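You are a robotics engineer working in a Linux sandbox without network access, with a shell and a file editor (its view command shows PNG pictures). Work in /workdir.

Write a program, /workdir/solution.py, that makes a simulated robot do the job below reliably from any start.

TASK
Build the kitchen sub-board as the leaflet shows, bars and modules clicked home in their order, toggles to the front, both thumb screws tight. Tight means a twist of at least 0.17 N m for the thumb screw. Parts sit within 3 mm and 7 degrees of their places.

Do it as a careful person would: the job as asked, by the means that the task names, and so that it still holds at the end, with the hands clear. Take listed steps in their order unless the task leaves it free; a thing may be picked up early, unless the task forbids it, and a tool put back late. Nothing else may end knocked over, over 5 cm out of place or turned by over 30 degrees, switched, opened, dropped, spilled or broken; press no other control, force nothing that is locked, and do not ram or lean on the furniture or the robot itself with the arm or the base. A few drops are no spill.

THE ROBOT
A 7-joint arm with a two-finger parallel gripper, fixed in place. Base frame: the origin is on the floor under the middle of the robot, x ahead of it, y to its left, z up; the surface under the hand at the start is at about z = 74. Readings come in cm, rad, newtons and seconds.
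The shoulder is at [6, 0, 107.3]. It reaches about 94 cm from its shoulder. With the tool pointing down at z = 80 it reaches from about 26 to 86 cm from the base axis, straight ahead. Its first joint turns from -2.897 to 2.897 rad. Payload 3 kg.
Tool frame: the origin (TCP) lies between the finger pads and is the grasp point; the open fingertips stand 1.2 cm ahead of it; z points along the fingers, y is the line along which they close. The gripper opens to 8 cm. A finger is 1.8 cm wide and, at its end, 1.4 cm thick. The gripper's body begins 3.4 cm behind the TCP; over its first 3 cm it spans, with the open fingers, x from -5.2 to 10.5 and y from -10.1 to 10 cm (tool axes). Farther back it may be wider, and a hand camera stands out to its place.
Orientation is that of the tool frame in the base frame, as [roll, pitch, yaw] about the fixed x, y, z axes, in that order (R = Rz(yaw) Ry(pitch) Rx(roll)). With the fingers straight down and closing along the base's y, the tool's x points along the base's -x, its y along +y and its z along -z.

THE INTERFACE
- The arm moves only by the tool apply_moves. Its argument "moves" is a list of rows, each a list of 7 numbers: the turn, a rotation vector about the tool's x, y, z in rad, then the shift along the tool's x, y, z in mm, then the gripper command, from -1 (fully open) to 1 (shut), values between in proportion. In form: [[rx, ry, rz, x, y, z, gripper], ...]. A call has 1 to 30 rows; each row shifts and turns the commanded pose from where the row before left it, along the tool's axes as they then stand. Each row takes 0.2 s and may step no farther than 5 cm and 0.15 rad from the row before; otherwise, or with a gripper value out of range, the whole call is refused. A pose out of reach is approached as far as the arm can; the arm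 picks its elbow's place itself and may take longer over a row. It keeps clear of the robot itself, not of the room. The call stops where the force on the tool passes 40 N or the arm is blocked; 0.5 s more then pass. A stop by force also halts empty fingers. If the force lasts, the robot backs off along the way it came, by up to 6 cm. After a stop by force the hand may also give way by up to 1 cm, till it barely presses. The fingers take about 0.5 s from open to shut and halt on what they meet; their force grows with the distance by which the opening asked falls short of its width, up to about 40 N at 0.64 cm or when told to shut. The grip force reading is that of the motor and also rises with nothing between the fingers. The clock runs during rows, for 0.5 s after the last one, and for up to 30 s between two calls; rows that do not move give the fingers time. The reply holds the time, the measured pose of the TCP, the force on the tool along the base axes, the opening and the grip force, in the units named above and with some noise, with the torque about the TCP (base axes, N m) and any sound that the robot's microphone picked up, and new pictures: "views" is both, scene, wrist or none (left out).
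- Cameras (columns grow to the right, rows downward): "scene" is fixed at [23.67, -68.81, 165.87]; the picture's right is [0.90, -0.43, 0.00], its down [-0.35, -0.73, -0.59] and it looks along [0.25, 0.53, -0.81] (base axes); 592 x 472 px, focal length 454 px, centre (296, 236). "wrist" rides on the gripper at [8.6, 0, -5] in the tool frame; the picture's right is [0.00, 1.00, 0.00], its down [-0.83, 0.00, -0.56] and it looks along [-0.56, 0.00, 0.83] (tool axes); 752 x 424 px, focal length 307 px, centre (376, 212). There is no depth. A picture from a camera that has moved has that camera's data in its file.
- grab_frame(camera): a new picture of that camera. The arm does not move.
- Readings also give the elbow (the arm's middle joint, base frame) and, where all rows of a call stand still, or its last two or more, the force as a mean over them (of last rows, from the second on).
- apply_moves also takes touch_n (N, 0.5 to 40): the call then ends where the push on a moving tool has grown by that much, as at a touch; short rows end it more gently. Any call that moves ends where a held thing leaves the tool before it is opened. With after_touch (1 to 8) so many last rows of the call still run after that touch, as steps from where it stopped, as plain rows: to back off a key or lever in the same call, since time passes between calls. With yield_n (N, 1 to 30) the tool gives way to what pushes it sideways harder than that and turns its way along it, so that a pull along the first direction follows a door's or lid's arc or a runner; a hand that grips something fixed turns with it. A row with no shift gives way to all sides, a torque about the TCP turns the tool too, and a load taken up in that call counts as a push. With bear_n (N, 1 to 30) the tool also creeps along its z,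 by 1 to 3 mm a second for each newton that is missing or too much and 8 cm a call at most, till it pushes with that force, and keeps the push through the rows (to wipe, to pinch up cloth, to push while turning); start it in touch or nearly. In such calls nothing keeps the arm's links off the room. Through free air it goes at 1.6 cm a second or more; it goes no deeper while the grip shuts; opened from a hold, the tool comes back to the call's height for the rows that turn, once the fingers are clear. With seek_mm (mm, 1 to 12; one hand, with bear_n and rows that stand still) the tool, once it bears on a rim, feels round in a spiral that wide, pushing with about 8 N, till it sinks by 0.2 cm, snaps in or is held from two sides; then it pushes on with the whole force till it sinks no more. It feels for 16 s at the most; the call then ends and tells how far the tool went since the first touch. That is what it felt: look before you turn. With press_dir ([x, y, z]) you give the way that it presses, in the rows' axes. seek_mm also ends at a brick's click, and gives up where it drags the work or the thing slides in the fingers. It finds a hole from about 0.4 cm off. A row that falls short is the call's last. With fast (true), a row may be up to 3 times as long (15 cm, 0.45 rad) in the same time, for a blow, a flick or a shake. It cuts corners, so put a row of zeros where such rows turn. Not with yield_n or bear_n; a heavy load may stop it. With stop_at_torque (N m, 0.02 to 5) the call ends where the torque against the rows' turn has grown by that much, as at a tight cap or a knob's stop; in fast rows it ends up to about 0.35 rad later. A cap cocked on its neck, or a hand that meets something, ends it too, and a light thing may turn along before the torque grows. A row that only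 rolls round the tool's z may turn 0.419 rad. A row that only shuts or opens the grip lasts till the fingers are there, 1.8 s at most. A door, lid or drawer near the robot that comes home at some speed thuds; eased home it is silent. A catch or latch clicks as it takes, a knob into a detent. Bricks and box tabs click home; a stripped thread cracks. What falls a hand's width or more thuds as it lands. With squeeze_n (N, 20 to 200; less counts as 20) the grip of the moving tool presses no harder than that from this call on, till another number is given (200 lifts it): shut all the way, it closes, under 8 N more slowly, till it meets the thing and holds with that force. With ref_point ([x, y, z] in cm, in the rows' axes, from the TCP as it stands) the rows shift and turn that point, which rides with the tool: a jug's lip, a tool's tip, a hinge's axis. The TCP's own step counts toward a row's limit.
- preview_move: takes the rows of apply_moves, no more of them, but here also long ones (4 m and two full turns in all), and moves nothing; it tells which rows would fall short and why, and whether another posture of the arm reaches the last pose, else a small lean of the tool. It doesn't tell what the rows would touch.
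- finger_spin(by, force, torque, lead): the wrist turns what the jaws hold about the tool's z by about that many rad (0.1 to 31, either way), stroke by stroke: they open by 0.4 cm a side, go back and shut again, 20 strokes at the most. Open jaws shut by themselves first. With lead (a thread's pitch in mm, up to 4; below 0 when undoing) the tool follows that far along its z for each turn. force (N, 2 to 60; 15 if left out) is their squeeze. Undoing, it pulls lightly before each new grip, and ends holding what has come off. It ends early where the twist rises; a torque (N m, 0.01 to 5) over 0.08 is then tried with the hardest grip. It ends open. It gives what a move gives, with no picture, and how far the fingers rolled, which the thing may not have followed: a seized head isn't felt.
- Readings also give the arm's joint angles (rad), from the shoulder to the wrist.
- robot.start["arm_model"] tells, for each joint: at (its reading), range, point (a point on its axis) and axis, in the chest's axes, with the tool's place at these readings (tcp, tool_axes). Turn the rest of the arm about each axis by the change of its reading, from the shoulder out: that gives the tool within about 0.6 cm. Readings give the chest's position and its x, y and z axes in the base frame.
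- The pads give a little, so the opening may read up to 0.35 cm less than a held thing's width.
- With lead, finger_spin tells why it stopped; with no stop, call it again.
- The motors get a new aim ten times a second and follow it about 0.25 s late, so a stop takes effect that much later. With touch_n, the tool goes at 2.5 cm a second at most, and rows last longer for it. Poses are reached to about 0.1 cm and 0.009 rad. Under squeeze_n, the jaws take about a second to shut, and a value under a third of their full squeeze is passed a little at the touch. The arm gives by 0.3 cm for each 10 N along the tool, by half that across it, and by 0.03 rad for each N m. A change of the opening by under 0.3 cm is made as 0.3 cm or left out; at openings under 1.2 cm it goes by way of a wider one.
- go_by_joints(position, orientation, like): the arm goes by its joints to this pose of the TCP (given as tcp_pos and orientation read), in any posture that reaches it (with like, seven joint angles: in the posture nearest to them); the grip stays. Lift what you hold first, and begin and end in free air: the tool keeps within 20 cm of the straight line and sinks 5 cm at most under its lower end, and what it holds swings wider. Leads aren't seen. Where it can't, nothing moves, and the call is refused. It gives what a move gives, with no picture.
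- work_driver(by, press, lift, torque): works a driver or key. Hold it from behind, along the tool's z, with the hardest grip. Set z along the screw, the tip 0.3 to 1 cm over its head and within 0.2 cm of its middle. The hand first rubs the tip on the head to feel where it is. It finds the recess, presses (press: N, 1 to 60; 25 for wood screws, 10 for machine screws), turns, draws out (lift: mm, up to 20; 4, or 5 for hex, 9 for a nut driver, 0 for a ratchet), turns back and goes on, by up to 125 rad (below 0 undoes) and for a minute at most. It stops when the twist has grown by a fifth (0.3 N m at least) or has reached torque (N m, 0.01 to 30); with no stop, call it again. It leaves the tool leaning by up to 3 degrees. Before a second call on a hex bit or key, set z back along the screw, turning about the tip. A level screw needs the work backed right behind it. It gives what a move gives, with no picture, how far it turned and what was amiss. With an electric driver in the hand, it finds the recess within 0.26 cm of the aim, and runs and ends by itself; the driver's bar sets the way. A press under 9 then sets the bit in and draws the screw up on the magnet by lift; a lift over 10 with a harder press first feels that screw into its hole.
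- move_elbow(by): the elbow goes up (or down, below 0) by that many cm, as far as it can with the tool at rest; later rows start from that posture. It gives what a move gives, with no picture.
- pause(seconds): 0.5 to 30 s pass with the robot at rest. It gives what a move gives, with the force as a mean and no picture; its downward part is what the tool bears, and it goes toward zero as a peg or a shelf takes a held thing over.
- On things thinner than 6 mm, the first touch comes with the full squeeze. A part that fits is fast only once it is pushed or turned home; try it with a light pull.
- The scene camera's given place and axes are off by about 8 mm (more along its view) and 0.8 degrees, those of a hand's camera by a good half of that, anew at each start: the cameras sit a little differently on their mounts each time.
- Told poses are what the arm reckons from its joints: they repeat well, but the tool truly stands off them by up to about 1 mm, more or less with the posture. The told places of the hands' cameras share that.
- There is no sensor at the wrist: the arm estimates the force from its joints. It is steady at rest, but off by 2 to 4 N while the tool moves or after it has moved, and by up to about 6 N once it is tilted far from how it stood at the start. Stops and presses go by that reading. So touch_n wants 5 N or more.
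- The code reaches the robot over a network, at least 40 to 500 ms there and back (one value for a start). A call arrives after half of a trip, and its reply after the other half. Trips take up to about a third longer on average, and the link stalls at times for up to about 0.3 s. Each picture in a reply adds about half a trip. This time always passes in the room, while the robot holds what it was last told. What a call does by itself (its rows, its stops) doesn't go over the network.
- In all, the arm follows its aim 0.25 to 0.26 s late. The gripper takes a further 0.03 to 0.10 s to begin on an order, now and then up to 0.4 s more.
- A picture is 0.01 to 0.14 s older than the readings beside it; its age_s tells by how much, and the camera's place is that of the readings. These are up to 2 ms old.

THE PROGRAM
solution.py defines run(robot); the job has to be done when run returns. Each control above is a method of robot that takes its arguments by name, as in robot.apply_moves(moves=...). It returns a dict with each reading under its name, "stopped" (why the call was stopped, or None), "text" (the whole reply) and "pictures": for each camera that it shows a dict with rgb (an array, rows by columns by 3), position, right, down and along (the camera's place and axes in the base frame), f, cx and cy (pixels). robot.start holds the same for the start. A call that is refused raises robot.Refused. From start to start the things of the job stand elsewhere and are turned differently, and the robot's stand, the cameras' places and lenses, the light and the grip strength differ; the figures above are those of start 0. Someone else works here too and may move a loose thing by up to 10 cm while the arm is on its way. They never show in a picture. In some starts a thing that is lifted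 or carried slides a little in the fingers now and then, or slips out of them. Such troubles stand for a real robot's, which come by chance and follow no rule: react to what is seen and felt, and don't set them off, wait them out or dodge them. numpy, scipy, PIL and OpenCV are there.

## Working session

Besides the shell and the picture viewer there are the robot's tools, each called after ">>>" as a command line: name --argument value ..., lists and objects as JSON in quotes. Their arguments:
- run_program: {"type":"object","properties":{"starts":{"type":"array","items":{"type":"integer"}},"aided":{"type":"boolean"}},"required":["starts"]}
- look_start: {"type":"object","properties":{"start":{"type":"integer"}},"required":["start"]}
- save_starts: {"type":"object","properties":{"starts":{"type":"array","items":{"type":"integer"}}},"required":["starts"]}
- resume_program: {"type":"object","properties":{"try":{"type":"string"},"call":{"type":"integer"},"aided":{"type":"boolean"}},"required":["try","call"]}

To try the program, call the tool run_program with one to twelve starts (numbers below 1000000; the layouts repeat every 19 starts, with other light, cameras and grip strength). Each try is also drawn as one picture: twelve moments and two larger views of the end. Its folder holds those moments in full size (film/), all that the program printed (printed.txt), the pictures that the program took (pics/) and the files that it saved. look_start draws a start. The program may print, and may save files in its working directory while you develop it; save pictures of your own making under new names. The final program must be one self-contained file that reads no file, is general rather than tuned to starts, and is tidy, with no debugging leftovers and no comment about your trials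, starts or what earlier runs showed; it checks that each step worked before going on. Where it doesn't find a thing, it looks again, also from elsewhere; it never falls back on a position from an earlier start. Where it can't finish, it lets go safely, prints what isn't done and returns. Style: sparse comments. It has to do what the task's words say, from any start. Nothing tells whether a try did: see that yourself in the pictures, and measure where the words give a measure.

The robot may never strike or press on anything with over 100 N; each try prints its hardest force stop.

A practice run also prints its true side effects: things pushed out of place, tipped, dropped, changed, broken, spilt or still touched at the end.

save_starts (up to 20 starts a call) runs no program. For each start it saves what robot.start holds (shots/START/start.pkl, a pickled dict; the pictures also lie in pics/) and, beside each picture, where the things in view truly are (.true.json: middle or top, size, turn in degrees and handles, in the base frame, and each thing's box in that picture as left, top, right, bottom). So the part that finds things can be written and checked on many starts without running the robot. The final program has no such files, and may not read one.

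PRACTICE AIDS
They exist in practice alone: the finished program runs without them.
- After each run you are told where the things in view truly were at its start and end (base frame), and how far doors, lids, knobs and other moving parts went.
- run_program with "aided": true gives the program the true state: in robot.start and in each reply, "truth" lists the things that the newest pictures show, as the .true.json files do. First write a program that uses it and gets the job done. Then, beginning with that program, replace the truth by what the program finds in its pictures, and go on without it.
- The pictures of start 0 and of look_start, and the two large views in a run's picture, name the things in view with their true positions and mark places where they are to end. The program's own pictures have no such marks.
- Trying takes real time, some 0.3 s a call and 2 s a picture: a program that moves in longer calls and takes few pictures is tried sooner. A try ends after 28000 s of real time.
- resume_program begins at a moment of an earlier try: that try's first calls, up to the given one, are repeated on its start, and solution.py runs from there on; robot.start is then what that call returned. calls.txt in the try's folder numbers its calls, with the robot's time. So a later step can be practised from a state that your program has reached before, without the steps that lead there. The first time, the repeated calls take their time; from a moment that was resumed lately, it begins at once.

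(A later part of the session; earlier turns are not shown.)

View /workdir/v/s0.png

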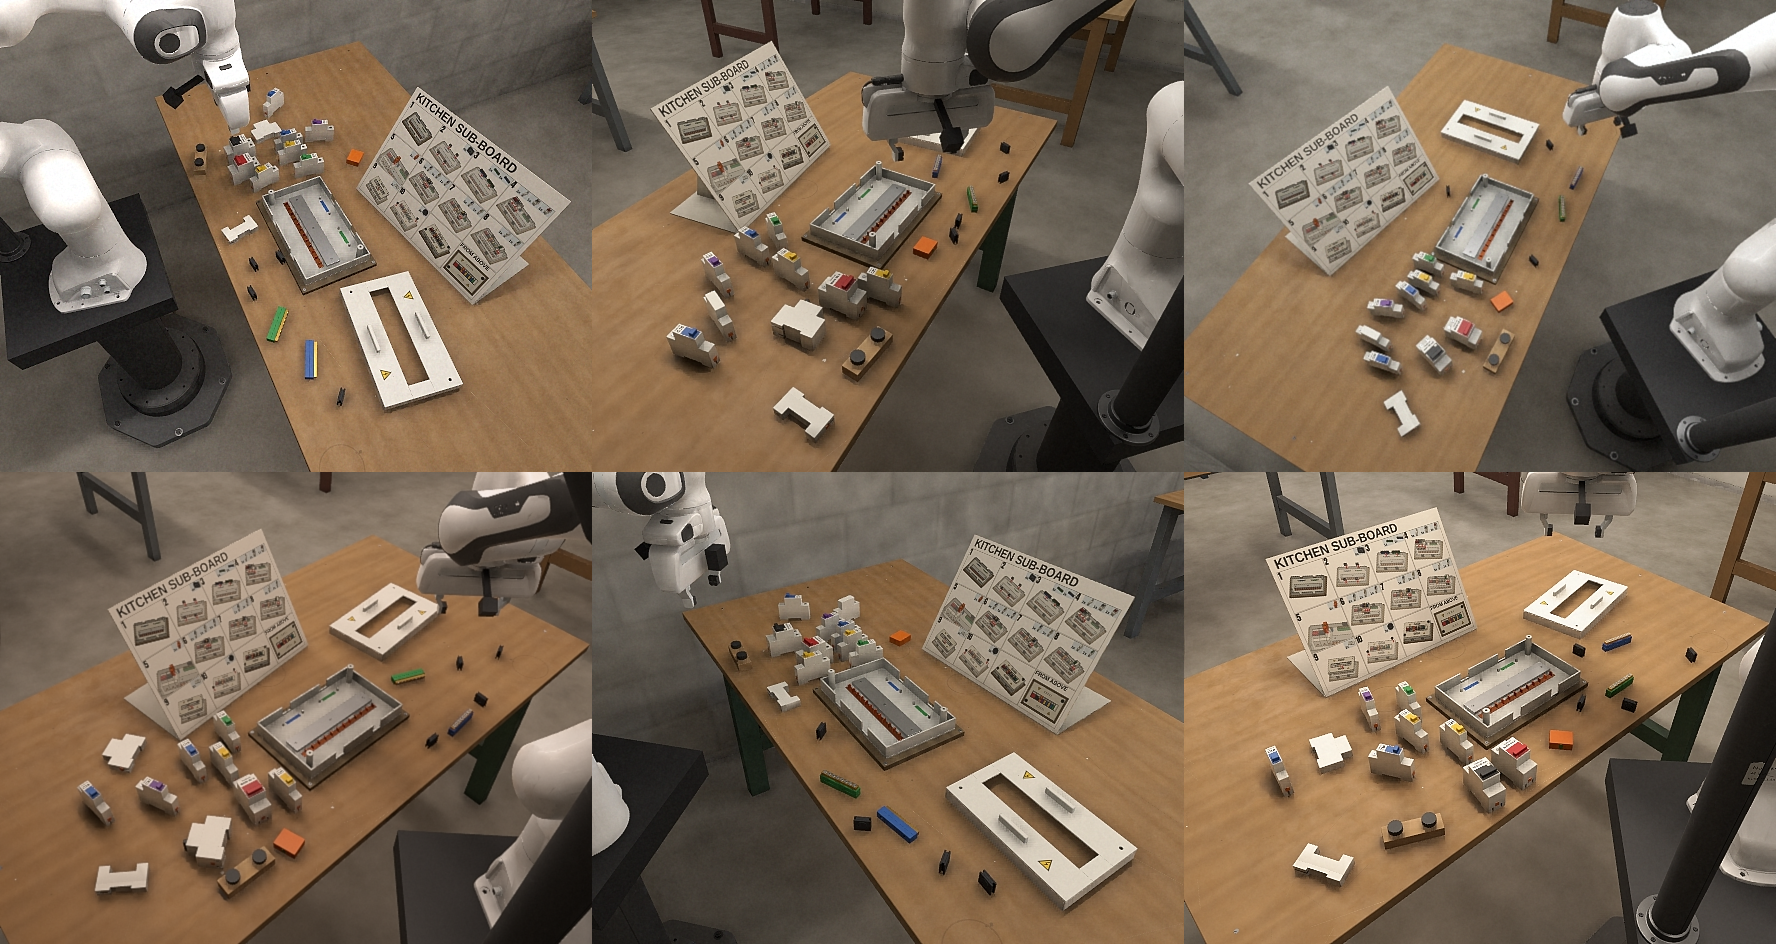

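View /workdir/v/w0.png

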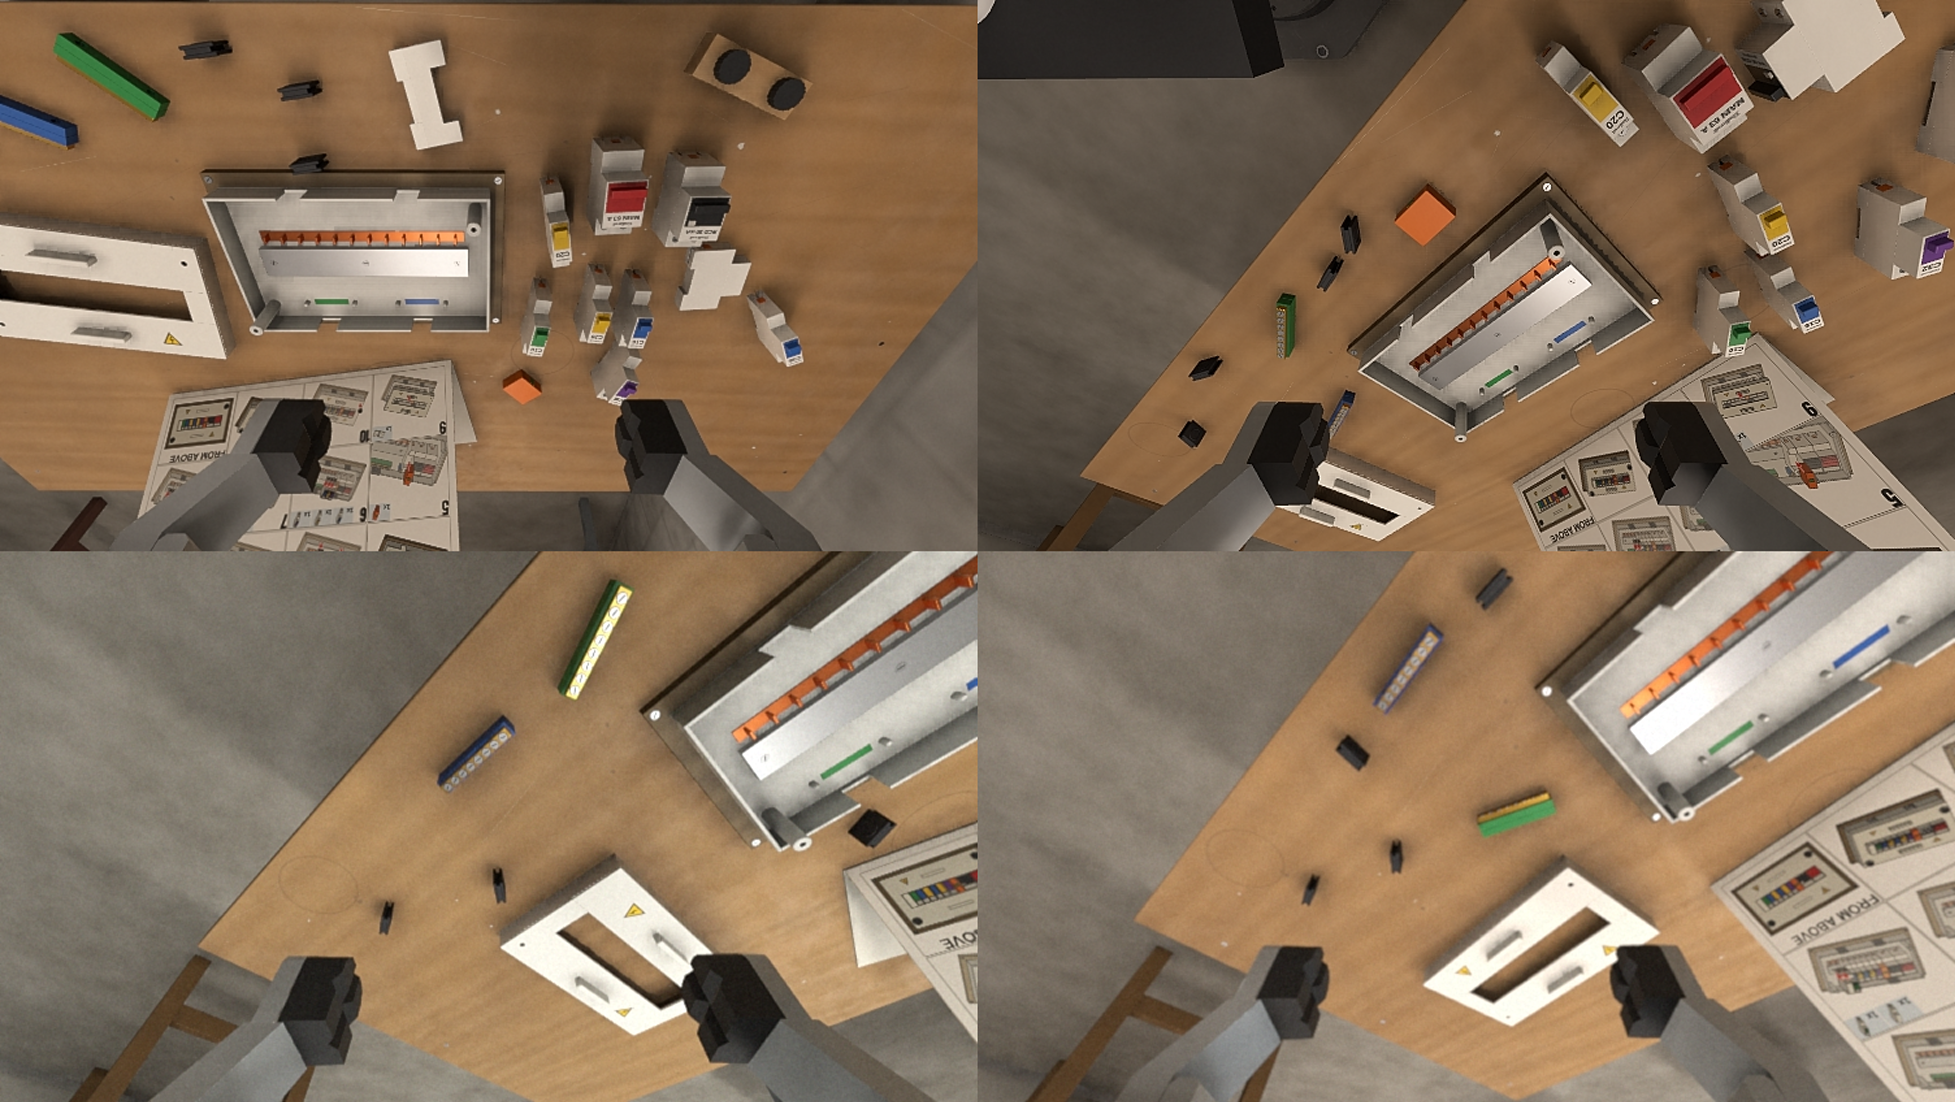

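View /workdir/v/s6.png

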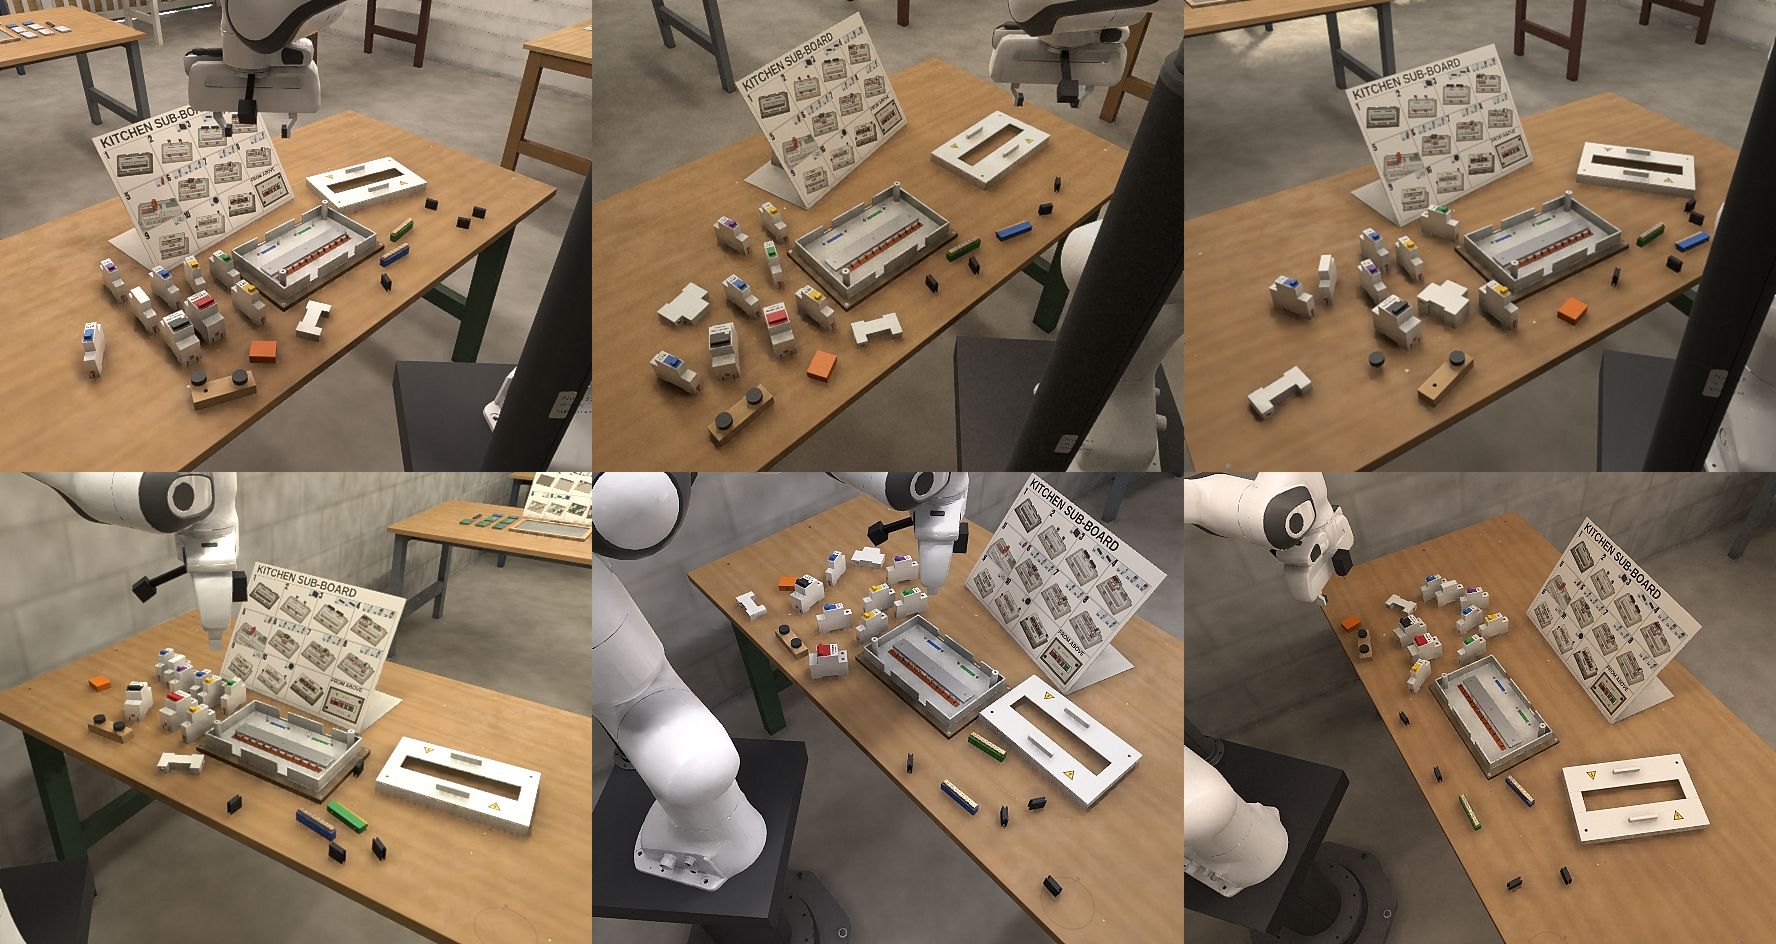

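View /workdir/v/s12.png

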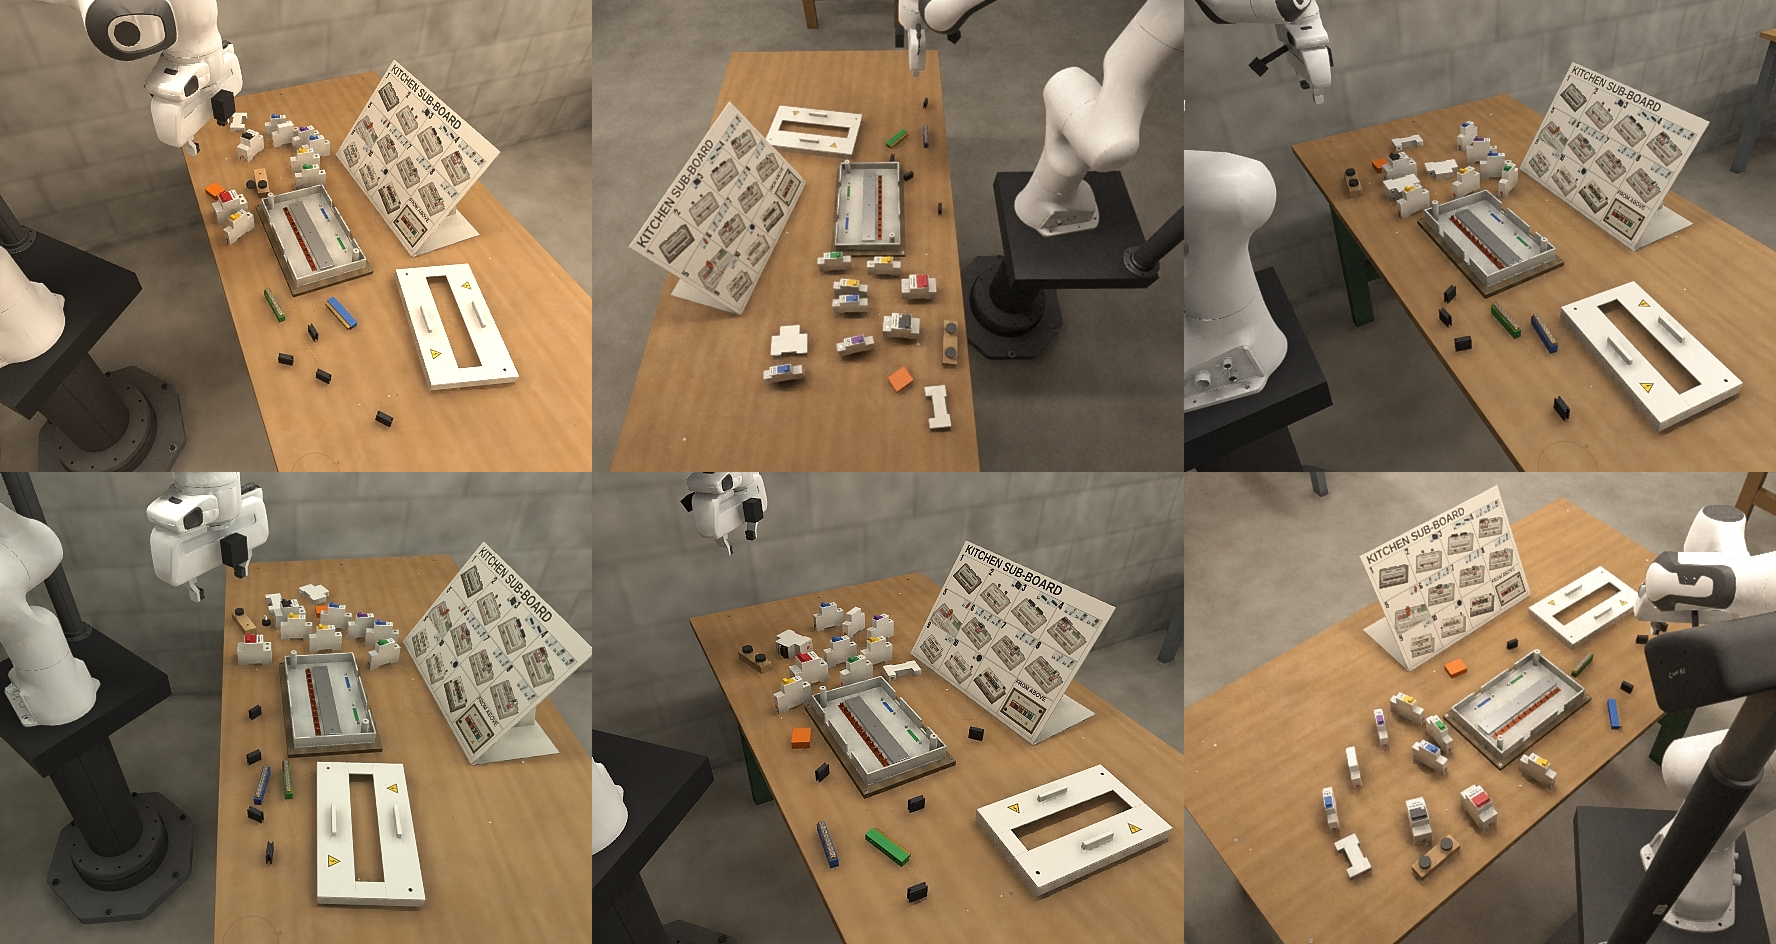

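```bash
cd /workdir; python3 -c "
import json, numpy as np, pickle
c=json.load(open('shots/0/pics/000_scene.json'))
def ray(u,v): return np.array(c['along'])+np.array(c['right'])*(u-c['cx'])/c['f']+np.array(c['down'])*(v-c['cy'])/c['f']
p=np.array(c['position'])
def hit(u,v,z):
    r=ray(u/2.5,v/2.5); return p+r*(z-p[2])/r[2]
a=hit(892,470,74);b=hit(1183,758,74);print(a,b,np.linalg.norm(a-b))
for z in (90,95,100,105):
    A=hit(1045,217,z);B=hit(1428,503,z);print(z,A,B,np.linalg.norm(A-B))
for i in range(19):
    d=pickle.load(open('shots/%d/start.pkl'%i,'rb'))
    s=d['pictures']['scene'];w=d['pictures']['wrist']
    print(i,d['tcp_pos'],d['orientation'],d['chest position'],s['position'],s['f'],w['f'],w['rgb'].shape,s['rgb'].shape,json.load(open('shots/%d/pics/000_scene.true.json'%i))['things'][0]['foot_top_z'])
"; which gcc g++ cc clang; python3 -c "import numba" ; python3 -c "import torch"; python3 -c "import sklearn"; python3 -c "import mujoco"; pip list 2>/dev/null
```

```text
[73.79359062 -1.20031086 74.        ] [ 80.23579218 -42.68215592  74.        ] 41.97910706894686
90 [98.29678194 11.84903579 90.        ] [105.49975748 -36.33449288  90.        ] 48.71894181968222
95 [93.37871275  6.53342779 95.        ] [100.10699634 -38.47470028  95.        ] 45.50825631686936
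100 [ 88.46064356   1.21781979 100.        ] [ 94.71423521 -40.61490769 100.        ] 42.29757081405651
105 [ 83.54257436  -4.09778821 105.        ] [ 89.32147407 -42.75511509 105.        ] 39.08688531124367
0 [39.56, 2.91, 107.39] [3.141, 0.0, -3.141] [0.01, 0.0, 107.31] [ 23.67 -68.81 165.87] 453.9 307.0 (424, 752, 3) (472, 592, 3) [74.0, 76.5]
1 [20.12, 38.62, 103.23] [3.142, 0.0, -3.142] [0.0, -0.0, 107.3] [-44.66  63.99 142.63] 495.5 307.0 (424, 752, 3) (472, 592, 3) [74.0, 76.5]
2 [49.93, 12.37, 101.68] [-3.14, 0.0, -3.14] [-0.0, 0.0, 107.3] [-12.45  63.97 172.74] 420.2 307.0 (424, 752, 3) (472, 592, 3) [74.0, 76.5]
3 [44.83, 10.97, 103.76] [-3.141, -0.002, 3.141] [-0.0, -0.0, 107.29] [-39.6   38.35 162.63] 545.8 307.0 (424, 752, 3) (472, 592, 3) [74.0, 76.5]
4 [15.76, 34.53, 102.41] [-3.142, 0.0, 3.141] [0.01, -0.02, 107.3] [ 66.75 -46.46 144.27] 532.2 307.0 (424, 752, 3) (472, 592, 3) [74.0, 76.5]
5 [42.08, 30.61, 107.83] [-3.141, 0.0, 3.142] [-0.01, 0.01, 107.3] [-57.36  40.7  150.05] 547.8 307.0 (424, 752, 3) (472, 592, 3) [74.0, 76.5]
6 [32.26, 45.74, 109.07] [-3.141, 0.0, -3.141] [0.0, 0.01, 107.32] [-45.74  36.06 143.11] 520.9 307.0 (424, 752, 3) (472, 592, 3) [74.0, 76.5]
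7 [40.02, 9.12, 107.85] [-3.141, 0.0, -3.14] [-0.01, 0.0, 107.29] [-40.89  31.41 153.73] 537.7 307.0 (424, 752, 3) (472, 592, 3) [74.0, 76.5]
8 [50.07, -10.31, 108.24] [-3.14, 0.002, -3.138] [-0.0, 0.0, 107.32] [-51.59  30.83 146.51] 577.3 307.0 (424, 752, 3) (472, 592, 3) [74.0, 76.5]
9 [38.71, 31.02, 107.92] [-3.141, 0.0, -3.142] [0.0, -0.01, 107.28] [ 35.03 -48.98 140.95] 573.1 307.0 (424, 752, 3) (472, 592, 3) [74.0, 76.5]
10 [39.93, 37.07, 105.3] [3.141, -0.002, 3.14] [-0.01, -0.01, 107.28] [ 38.28 -38.94 161.15] 530.7 307.0 (424, 752, 3) (472, 592, 3) [74.0, 76.5]
11 [9.35, 48.57, 103.89] [-3.142, 0.0, -3.142] [-0.0, 0.01, 107.31] [ 59.37 -15.9  168.28] 462.6 307.0 (424, 752, 3) (472, 592, 3) [74.0, 76.5]
12 [35.35, 33.3, 110.89] [-3.142, 0.002, 3.141] [0.01, -0.0, 107.3] [ 77.75 -20.08 157.1 ] 452.6 307.0 (424, 752, 3) (472, 592, 3) [74.0, 76.5]
13 [40.98, -28.61, 100.75] [3.142, 0.0, -3.141] [0.0, -0.01, 107.3] [ 48.1   66.4  171.77] 424.3 307.0 (424, 752, 3) (472, 592, 3) [74.0, 76.5]
14 [34.96, 37.65, 103.15] [3.142, 0.0, -3.142] [0.0, -0.0, 107.29] [  8.5  -74.61 145.94] 538.0 307.0 (424, 752, 3) (472, 592, 3) [74.0, 76.5]
15 [44.68, 17.39, 111.2] [3.141, 0.0, -3.142] [-0.0, 0.01, 107.28] [ 97.97 -28.48 148.8 ] 483.7 307.0 (424, 752, 3) (472, 592, 3) [74.0, 76.5]
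16 [12.98, 49.06, 106.83] [3.142, 0.0, 3.142] [-0.01, 0.0, 107.3] [ 71.25 -40.4  141.94] 527.6 307.0 (424, 752, 3) (472, 592, 3) [74.0, 76.5]
17 [42.91, 3.37, 100.93] [3.142, 0.0, 3.141] [-0.01, -0.0, 107.3] [-52.07  41.47 195.25] 648.4 307.0 (424, 752, 3) (472, 592, 3) [74.0, 76.5]
18 [33.49, 35.13, 110.29] [3.142, 0.0, 3.14] [0.0, 0.01, 107.3] [-49.48  29.89 144.02] 606.6 307.0 (424, 752, 3) (472, 592, 3) [74.0, 76.5]which: no gcc in (/usr/local/sbin:/usr/local/bin:/usr/sbin:/usr/bin:/sbin:/bin)
which: no g++ in (/usr/local/sbin:/usr/local/bin:/usr/sbin:/usr/bin:/sbin:/bin)
which: no cc in (/usr/local/sbin:/usr/local/bin:/usr/sbin:/usr/bin:/sbin:/bin)
which: no clang in (/usr/local/sbin:/usr/local/bin:/usr/sbin:/usr/bin:/sbin:/bin)
Traceback (most recent call last):
  File "<string>", line 1, in <module>
    import numba
ModuleNotFoundError: No module named 'numba'
Traceback (most recent call last):
  File "<string>", line 1, in <module>
    import torch
ModuleNotFoundError: No module named 'torch'
Traceback (most recent call last):
  File "<string>", line 1, in <module>
    import sklearn
ModuleNotFoundError: No module named 'sklearn'
```

```bash
mkdir -p /workdir/dev; cd /workdir/dev; cat > plib.py <<'EOF'
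import numpy as np, cv2, pickle
from scipy.spatial.transform import Rotation as Rot

CAM_P = np.array([8.6, 0, -5.0])
CAM_R = np.array([[0, 1, 0], [-0.8274, 0, -0.5616], [-0.5616, 0, 0.8274]]).T

def unit(v):
    v = np.asarray(v, float); return v / np.linalg.norm(v)
def rz(a): return Rot.from_euler('z', a).as_matrix()
DOWN = np.diag([-1.0, 1, -1])
def down(yaw): return rz(yaw) @ DOWN

class P:
    def __init__(s, robot):
        s.r = robot; s.g = -1.0; s.n = 0; s.take(robot.start)
    def take(s, d):
        s.d = d
        s.p = np.array(d['tcp_pos'], float); s.R = Rot.from_euler('xyz', d['orientation']).as_matrix()
        return d
    def rows(s, p, R, step=4.5, turn=0.14, p0=None, R0=None):
        p0 = s.p if p0 is None else p0; R0 = s.R if R0 is None else R0
        rv = Rot.from_matrix(R0.T @ R).as_rotvec()
        n = max(1, int(np.ceil(max(np.linalg.norm(p - p0) / step, np.linalg.norm(rv) / turn))))
        out = []; Rc = R0
        for i in range(n):
            out.append(list(rv / n) + list(Rc.T @ (p - p0) / n * 10) + [s.g])
            Rc = Rc @ Rot.from_rotvec(rv / n).as_matrix()
        return out
    def go(s, p, R=None, step=4.5, turn=0.14, **kw):
        p = np.array(p, float); R = s.R if R is None else R
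        rows = s.rows(p, R, step, turn)
        for i in range(0, len(rows), 30):
            d = s.take(s.r.apply_moves(moves=[[float(x) for x in r] for r in rows[i:i + 30]], **kw))
        print('go', np.round(p, 2), 'err', np.round(s.p - p, 2), np.round(Rot.from_matrix(s.R @ R.T).as_rotvec(), 3), 'F', d['wrist_force'], d['stopped'], 't', d['time_s'])
        return d
    def grip(s, w, **kw):
        s.g = float(np.clip(1 - w / 4, -1, 1))
        d = s.take(s.r.apply_moves(moves=[[0, 0, 0, 0, 0, 0, s.g]], **kw))
        print('grip', w, d['grip_width'], d['finger_force'])
        return d
    def snap(s, name=None, cam='wrist'):
        d = s.r.grab_frame(camera=cam)
        pic = d['pictures'][cam]
        s.n += 1
        pickle.dump(dict(pic=pic, p=s.p, R=s.R, truth=d.get('truth')), open('%s.pkl' % (name or 'p%02d' % s.n), 'wb'))
        return pic
    def cam_pose(s, pos, along, right):
        along = unit(along); right = unit(np.array(right) - along * np.dot(right, along))
        Rc = np.array([right, np.cross(along, right), along]).T
        R = Rc @ np.linalg.inv(CAM_R)
        R = Rot.from_matrix(R).as_matrix()
        return np.array(pos) - R @ CAM_P, R
EOF
cat > p1.py <<'EOF'
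def run(robot):
    a = P(robot)
    print(robot.start.keys())
    A = np.array([73.8, -1.2, 74]); B = np.array([80.2, -42.7, 74]); T = np.array([88.5, 1.2, 100])
    ex = unit(B - A); ey = unit(T - A); n = np.cross(ex, ey)
    print(n)
    a.grip(8)
    for u, v, d in [(21, 13, 30), (10, 19, 15), (31, 19, 15), (31, 10, 15), (10, 10, 15), (10, 4, 17), (31, 4, 17)]:
        al = -n * 0.94 - ey * 0.34
        c = A + ex * u + ey * v
        p, R = a.cam_pose(c - al * d - ey * 2.5, al, -ex)
        print(p)
        r = a.go(p, R)
        a.snap()
    print(r['text'])
    print(robot.preview_move(moves=[[0,0,0,0,0,-100,-1],[0,0,3,0,0,0,-1],[0,0,0,-500,0,0,-1]]))
EOF
cat plib.py p1.py > ../solution.py
```

```text
(no output)
```

>>> run_program --starts '[0]' --aided true

```text
start 0: the program ran to its end; ended at 14 s after 16 calls; force stops 0; side effects: none; picture: runs/002_start0/film.png
truly, at the start (base frame, cm): cable grommet middle [42.9, -13.9, 75.2], turned 99.0 degrees; cable grommet middle [36.4, -13.1, 75.2], turned 98.0 degrees; cable grommet middle [41.1, -49.1, 75.2], turned -131.0 degrees; cable grommet middle [33.3, -20.1, 75.2], turned 97.0 degrees; board cover middle [57.9, -42.5, 75.9], turned -99.0 degrees; ten amp breaker middle [61.0, 9.0, 77.7], turned -98.0 degrees; twenty amp breaker middle [59.0, 15.4, 77.7], turned -95.0 degrees; sixteen amp breaker middle [59.8, 20.0, 77.7], turned -93.0 degrees; thirty-two amp breaker middle [69.6, 20.0, 77.7], turned -111.0 degrees; blank module middle [56.2, 29.4, 74.9], turned 93.0 degrees; sixteen amp breaker middle [62.6, 37.8, 77.7], turned -59.0 degrees; twenty amp breaker middle [48.5, 10.2, 77.7], turned -79.0 degrees; main switch module middle [44.7, 15.4, 77.7], turned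 -87.0 degrees; safety switch module middle [46.1, 22.8, 77.7], turned -89.0 degrees; surge arrester carrier middle [36.9, -2.0, 74.9], turned 95.0 degrees; surge cartridge middle [75.2, 8.2, 74.9], turned -48.0 degrees
truly, at the end (base frame, cm): cable grommet middle [42.9, -13.9, 75.2], turned 99.0 degrees; cable grommet middle [36.4, -13.1, 75.2], turned 98.0 degrees; cable grommet middle [41.1, -49.1, 75.2], turned -131.0 degrees; cable grommet middle [33.3, -20.1, 75.2], turned 97.0 degrees; board cover middle [57.9, -42.5, 75.9], turned -99.0 degrees; ten amp breaker middle [61.0, 9.0, 77.7], turned -98.0 degrees; twenty amp breaker middle [59.0, 15.4, 77.7], turned -95.0 degrees; sixteen amp breaker middle [59.8, 20.0, 77.7], turned -93.0 degrees; twenty amp breaker middle [48.5, 10.2, 77.7], turned -79.0 degrees; main switch module middle [44.7, 15.4, 77.7], turned -87.0 degrees; surge arrester carrier middle [36.9, -2.0, 74.9], turned 95.0 degrees; surge cartridge middle [75.2, 8.2, 74.9], turned -48.0 degrees; neutral bar middle [39.0, -39.6, 74.7], turned 64.0 degrees; earth bar middle [35.7, -29.5, 74.7], turned 48.0 degrees; leaflet middle [83.8, -20.4, 87.3], turned -81.0 degrees
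12.31, 117.61]
joints allow a turn about the tool's z of: [2.967, -3.316]
chest position: [0.01, 0.01, 107.31]
chest axes: [[1.0, 0.0, 0.0], [0.0, 1.0, 0.0], [0.0, 0.0, 1.0]]
{'stopped': None, 'text': 'every row is in reach', 'every row is in reach': '', 'truth': [{'name': 'cable grommet', 'centre': [42.9, -13.9, 75.2], 'size': [2.9, 1.0, 2.5], 'yaw': 99.0, 'tilt': 0, 'foot_top_z': [74.0, 76.5]}, {'name': 'cable grommet', 'centre': [36.4, -13.1, 75.2], 'size': [2.9, 1.0, 2.5], 'yaw': 98.0, 'tilt': 0, 'foot_top_z': [74.0, 76.5]}, {'name': 'cable grommet', 'centre': [41.1, -49.1, 75.2], 'size': [2.9, 1.0, 2.5], 'yaw': -131.0, 'tilt': 0, 'foot_top_z': [74.0, 76.5]}, {'name': 'cable grommet', 'centre': [33.3, -20.1, 75.2], 'size': [2.9, 1.0, 2.5], 'yaw': 97.0, 'tilt': 0, 'foot_top_z': [74.0, 76.5]}, {'name': 'board cover', 'centre': [57.9, -42.5, 75.9], 'size': [27.0, 16.6, 3.9], 'yaw': -99.0, 'tilt': 0, 'foot_top_z': [74.0, 77.9]}, {'name': 'ten amp breaker', 'centre': [61.0, 9.0, 77.7], 'size': [1.8, 8.2, 7.4], 'yaw': -98.0, 'tilt': 0, 'foot_top_z': [74.0, 81.4]}, {'name': 'twenty amp breaker', 'centre': [59.0, 15.4, 77.7], 'size': [1.8, 8.2, 7.4], 'yaw': -95.0, 'tilt': 0, 'foot_top_z': [74.0, 81.4]}, {'name': 'sixteen amp breaker', 'centre': [59.8, 20.0, 77.7], 'size': [1.8, 8.2, 7.4], 'yaw': -93.0, 'tilt': 0, 'foot_top_z': [74.0, 81.4]}, {'name': 'thirty-two amp breaker', 'centre': [69.6, 20.0, 77.7], 'size': [1.8, 8.2, 7.4], 'yaw': -111.0, 'tilt': 0, 'foot_top_z': [74.0, 81.4]}, {'name': 'blank module', 'centre': [56.2, 29.4, 74.9], 'size': [1.8, 8.2, 6.6], 'yaw': 93.0, 'tilt': 90, 'foot_top_z': [74.0, 75.8]}, {'name': 'sixteen amp breaker', 'centre': [62.6, 37.8, 77.7], 'size': [1.8, 8.2, 7.4], 'yaw': -59.0, 'tilt': 0, 'foot_top_z': [74.0, 81.4]}, {'name': 'twenty amp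 breaker', 'centre': [48.5, 10.2, 77.7], 'size': [1.8, 8.2, 7.4], 'yaw': -79.0, 'tilt': 0, 'foot_top_z': [74.0, 81.4]}, {'name': 'main switch module', 'centre': [44.7, 15.4, 77.7], 'size': [3.6, 8.2, 7.4], 'yaw': -87.0, 'tilt': 0, 'foot_top_z': [74.0, 81.4]}, {'name': 'safety switch module', 'centre': [46.1, 22.8, 77.7], 'size': [3.6, 8.2, 7.4], 'yaw': -89.0, 'tilt': 0, 'foot_top_z': [74.0, 81.4]}, {'name': 'surge arrester carrier', 'centre': [36.9, -2.0, 74.9], 'size': [1.8, 8.2, 4.4], 'yaw': 95.0, 'tilt': 90, 'foot_top_z': [74.0, 75.8]}, {'name': 'surge cartridge', 'centre': [75.2, 8.2, 74.9], 'size': [1.7, 4.5, 3.6], 'yaw': -48.0, 'tilt': 90, 'foot_top_z': [74.0, 75.7]}], 'pictures': {}}
```

```bash
cd /workdir; ls runs runs/002_start0 runs/002_start0/*/; cut -c1-250 runs/002_start0/printed.txt; cat runs/002_start0/calls.txt | cut -c1-200; python3 -c "
import cv2, numpy as np, glob
fs=sorted(glob.glob('runs/002_start0/pics/*wrist.png'))
print(fs)
for i,f in enumerate(fs):
    cv2.imwrite('v/l%d.png'%i, cv2.resize(cv2.imread(f)[::-1,::-1],None,fx=2,fy=2,interpolation=cv2.INTER_CUBIC))
"
```

```text
runs:
002_start0

runs/002_start0:
calls.txt
film
film.png
p01.pkl
p02.pkl
p03.pkl
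p04.pkl
p05.pkl
p06.pkl
p07.pkl
pics
printed.txt
solution.py

runs/002_start0/film/:
00_0s.png
01_0s.png
02_6s.png
03_6s.png
04_6s.png
05_6s.png
06_11s.png
07_11s.png
08_11s.png
09_11s.png
10_14s.png
11_14s.png

runs/002_start0/pics/:
000_scene.json
000_scene.png
000_wrist.json
000_wrist.png
003_wrist.json
003_wrist.png
006_wrist.json
006_wrist.png
008_wrist.json
008_wrist.png
010_wrist.json
010_wrist.png
013_wrist.json
013_wrist.png
015_wrist.json
015_wrist.png
017_wrist.json
017_wrist.png
dict_keys(['stopped', 'text', 'time_s', 'tcp_pos', 'orientation', 'wrist_force', 'moment', 'grip_width', 'finger_force', 'joint angles', 'elbow', 'chest position', 'chest axes', 'truth', 'pictures', 'arm_model'])
[-0.85756595 -0.13225114  0.49706239]
grip 8 8.0 0.1
[ 71.95396591 -22.65459287 101.9274542 ]
go [ 71.95 -22.65 101.93] err [-0.03  0.06  0.09] [0.001 0.004 0.004] F [-0.5, -0.7, 0.2] None t 4.1
[82.81060762 -9.84628344 95.69980778]
go [82.81 -9.85 95.7 ] err [ 0.02 -0.04 -0.02] [-0.005  0.002 -0.001] F [-1.2, 0.5, 0.6] None t 5.5
[ 86.01132441 -30.6009314   95.69980778]
go [ 86.01 -30.6   95.7 ] err [-1.16  6.76 -0.05] [ 0.002 -0.007 -0.   ] F [-0.4, 0.4, 0.8] None t 8.1
[ 81.59604746 -31.32179295  87.89047438]
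go [ 81.6  -31.32  87.89] err [0.01 0.03 0.03] [-0.001  0.001  0.001] F [-0.1, -0.1, 0.6] None t 9.5
[ 78.39533066 -10.56714498  87.89047438]
go [ 78.4  -10.57  87.89] err [ 0.03 -0.05 -0.05] [-0.005 -0.003 -0.004] F [0.3, -1.0, 0.6] None t 11.1
[ 74.1731874  -11.24188639  84.20876795]
go [ 74.17 -11.24  84.21] err [0.01 0.02 0.06] [ 0.006 -0.005 -0.003] F [0.1, -0.3, 0.2] None t 12.2
[ 77.3739042  -31.99653435  84.20876795]
go [ 77.37 -32.    84.21] err [0.15 0.06 0.01] [ 0.002  0.007 -0.   ] F [-0.9, 1.2, 1.0] None t 13.8
time_s: 13.8
tcp_pos: [77.52, -31.94, 84.22]
orientation: [3.14, 0.101, -2.99]
wrist_force: [-0.9, 1.2, 1.0]
moment: [-0.09, -0.12, -0.04]
grip_width: 8.0
finger_force: 0.0
joint angles: [-0.391, 0.993, -0.061, 1.141, 0.136, 0.927, -0.653]
elbow: [34.39, -12.31, 117.61]
joints allow a turn about the tool's z of: [2.967, -3.316]
chest position: [0.01, 0.01, 107.31]
chest axes: [[1.0, 0.0, 0.0], [0.0, 1.0, 0.0], [0.0, 0.0, 1.0]]
{'stopped': None, 'text': 'every row is in reach', 'every row is in reach': '', 'truth': [{'name': 'cable grommet', 'centre': [42.9, -13.9, 75.2], 'size': [2.9, 1.0, 2.5], 'yaw': 99.0, 'tilt': 0, 'foot_top_z': [74.0, 76.5]}, {'name': 'cable grommet',
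1 0.7 s apply_moves
2 4.1 s apply_moves
3 4.1 s grab_frame
4 5.5 s apply_moves
5 5.6 s grab_frame
6 8.1 s apply_moves
7 8.2 s grab_frame
8 9.5 s apply_moves
9 9.5 s grab_frame
10 11.1 s apply_moves
11 11.2 s grab_frame
12 12.2 s apply_moves
13 12.2 s grab_frame
14 13.8 s apply_moves
15 13.9 s grab_frame
16 13.9 s preview_move
['runs/002_start0/pics/000_wrist.png', 'runs/002_start0/pics/003_wrist.png', 'runs/002_start0/pics/006_wrist.png', 'runs/002_start0/pics/008_wrist.png', 'runs/002_start0/pics/010_wrist.png', 'runs/002_start0/pics/013_wrist.png', 'runs/002_start0/pics/015_wrist.png', 'runs/002_start0/pics/017_wrist.png']
```

View /workdir/v/l2.png

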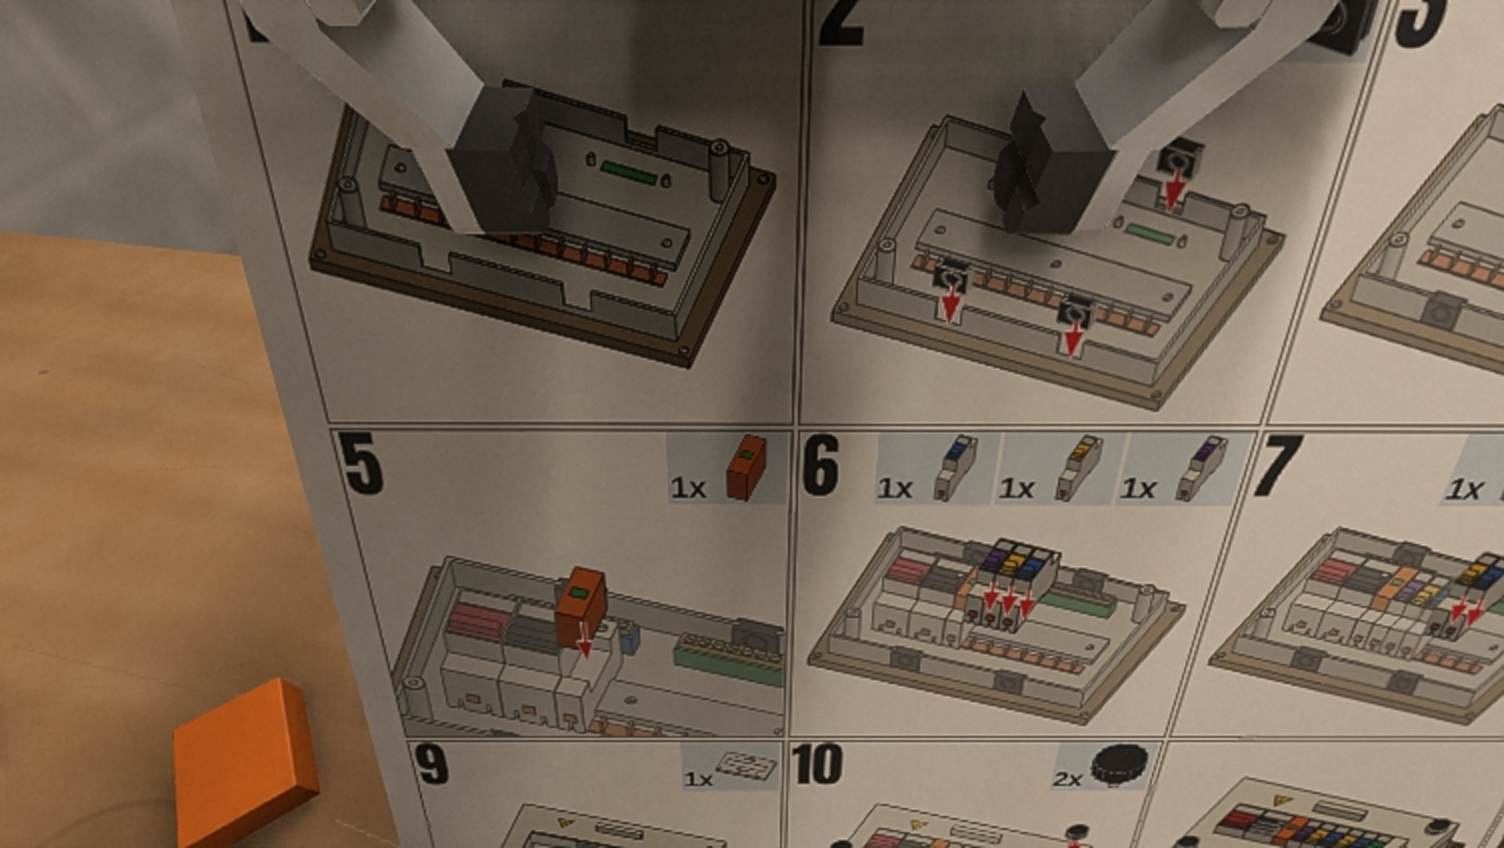

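View /workdir/v/l4.png

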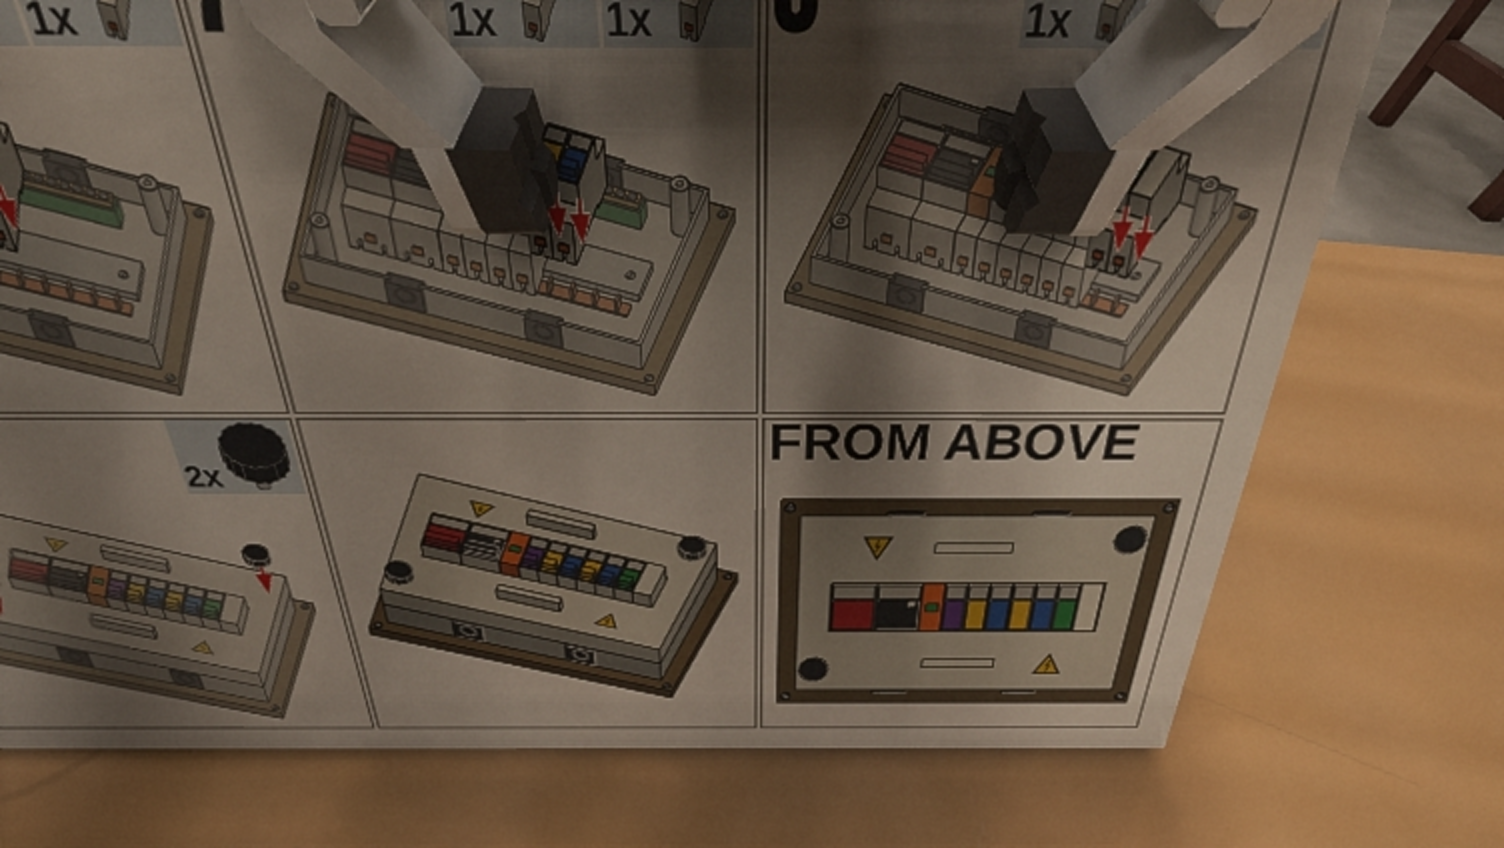

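```bash
cd /workdir; python3 -c "
import cv2, numpy as np, glob
a=cv2.imread('v/l3.png');b=cv2.imread('v/l5.png');c=cv2.imread('v/l1.png')
cv2.imwrite('v/t.png',np.vstack([cv2.convertScaleAbs(a[:560],alpha=1.4),cv2.convertScaleAbs(b[:760],alpha=1.4)]))
cv2.imwrite('v/t2.png',cv2.resize(cv2.convertScaleAbs(c[0:600,300:1200],alpha=1.3),None,fx=1.6,fy=1.6))
"
```

```text
(no output)
```

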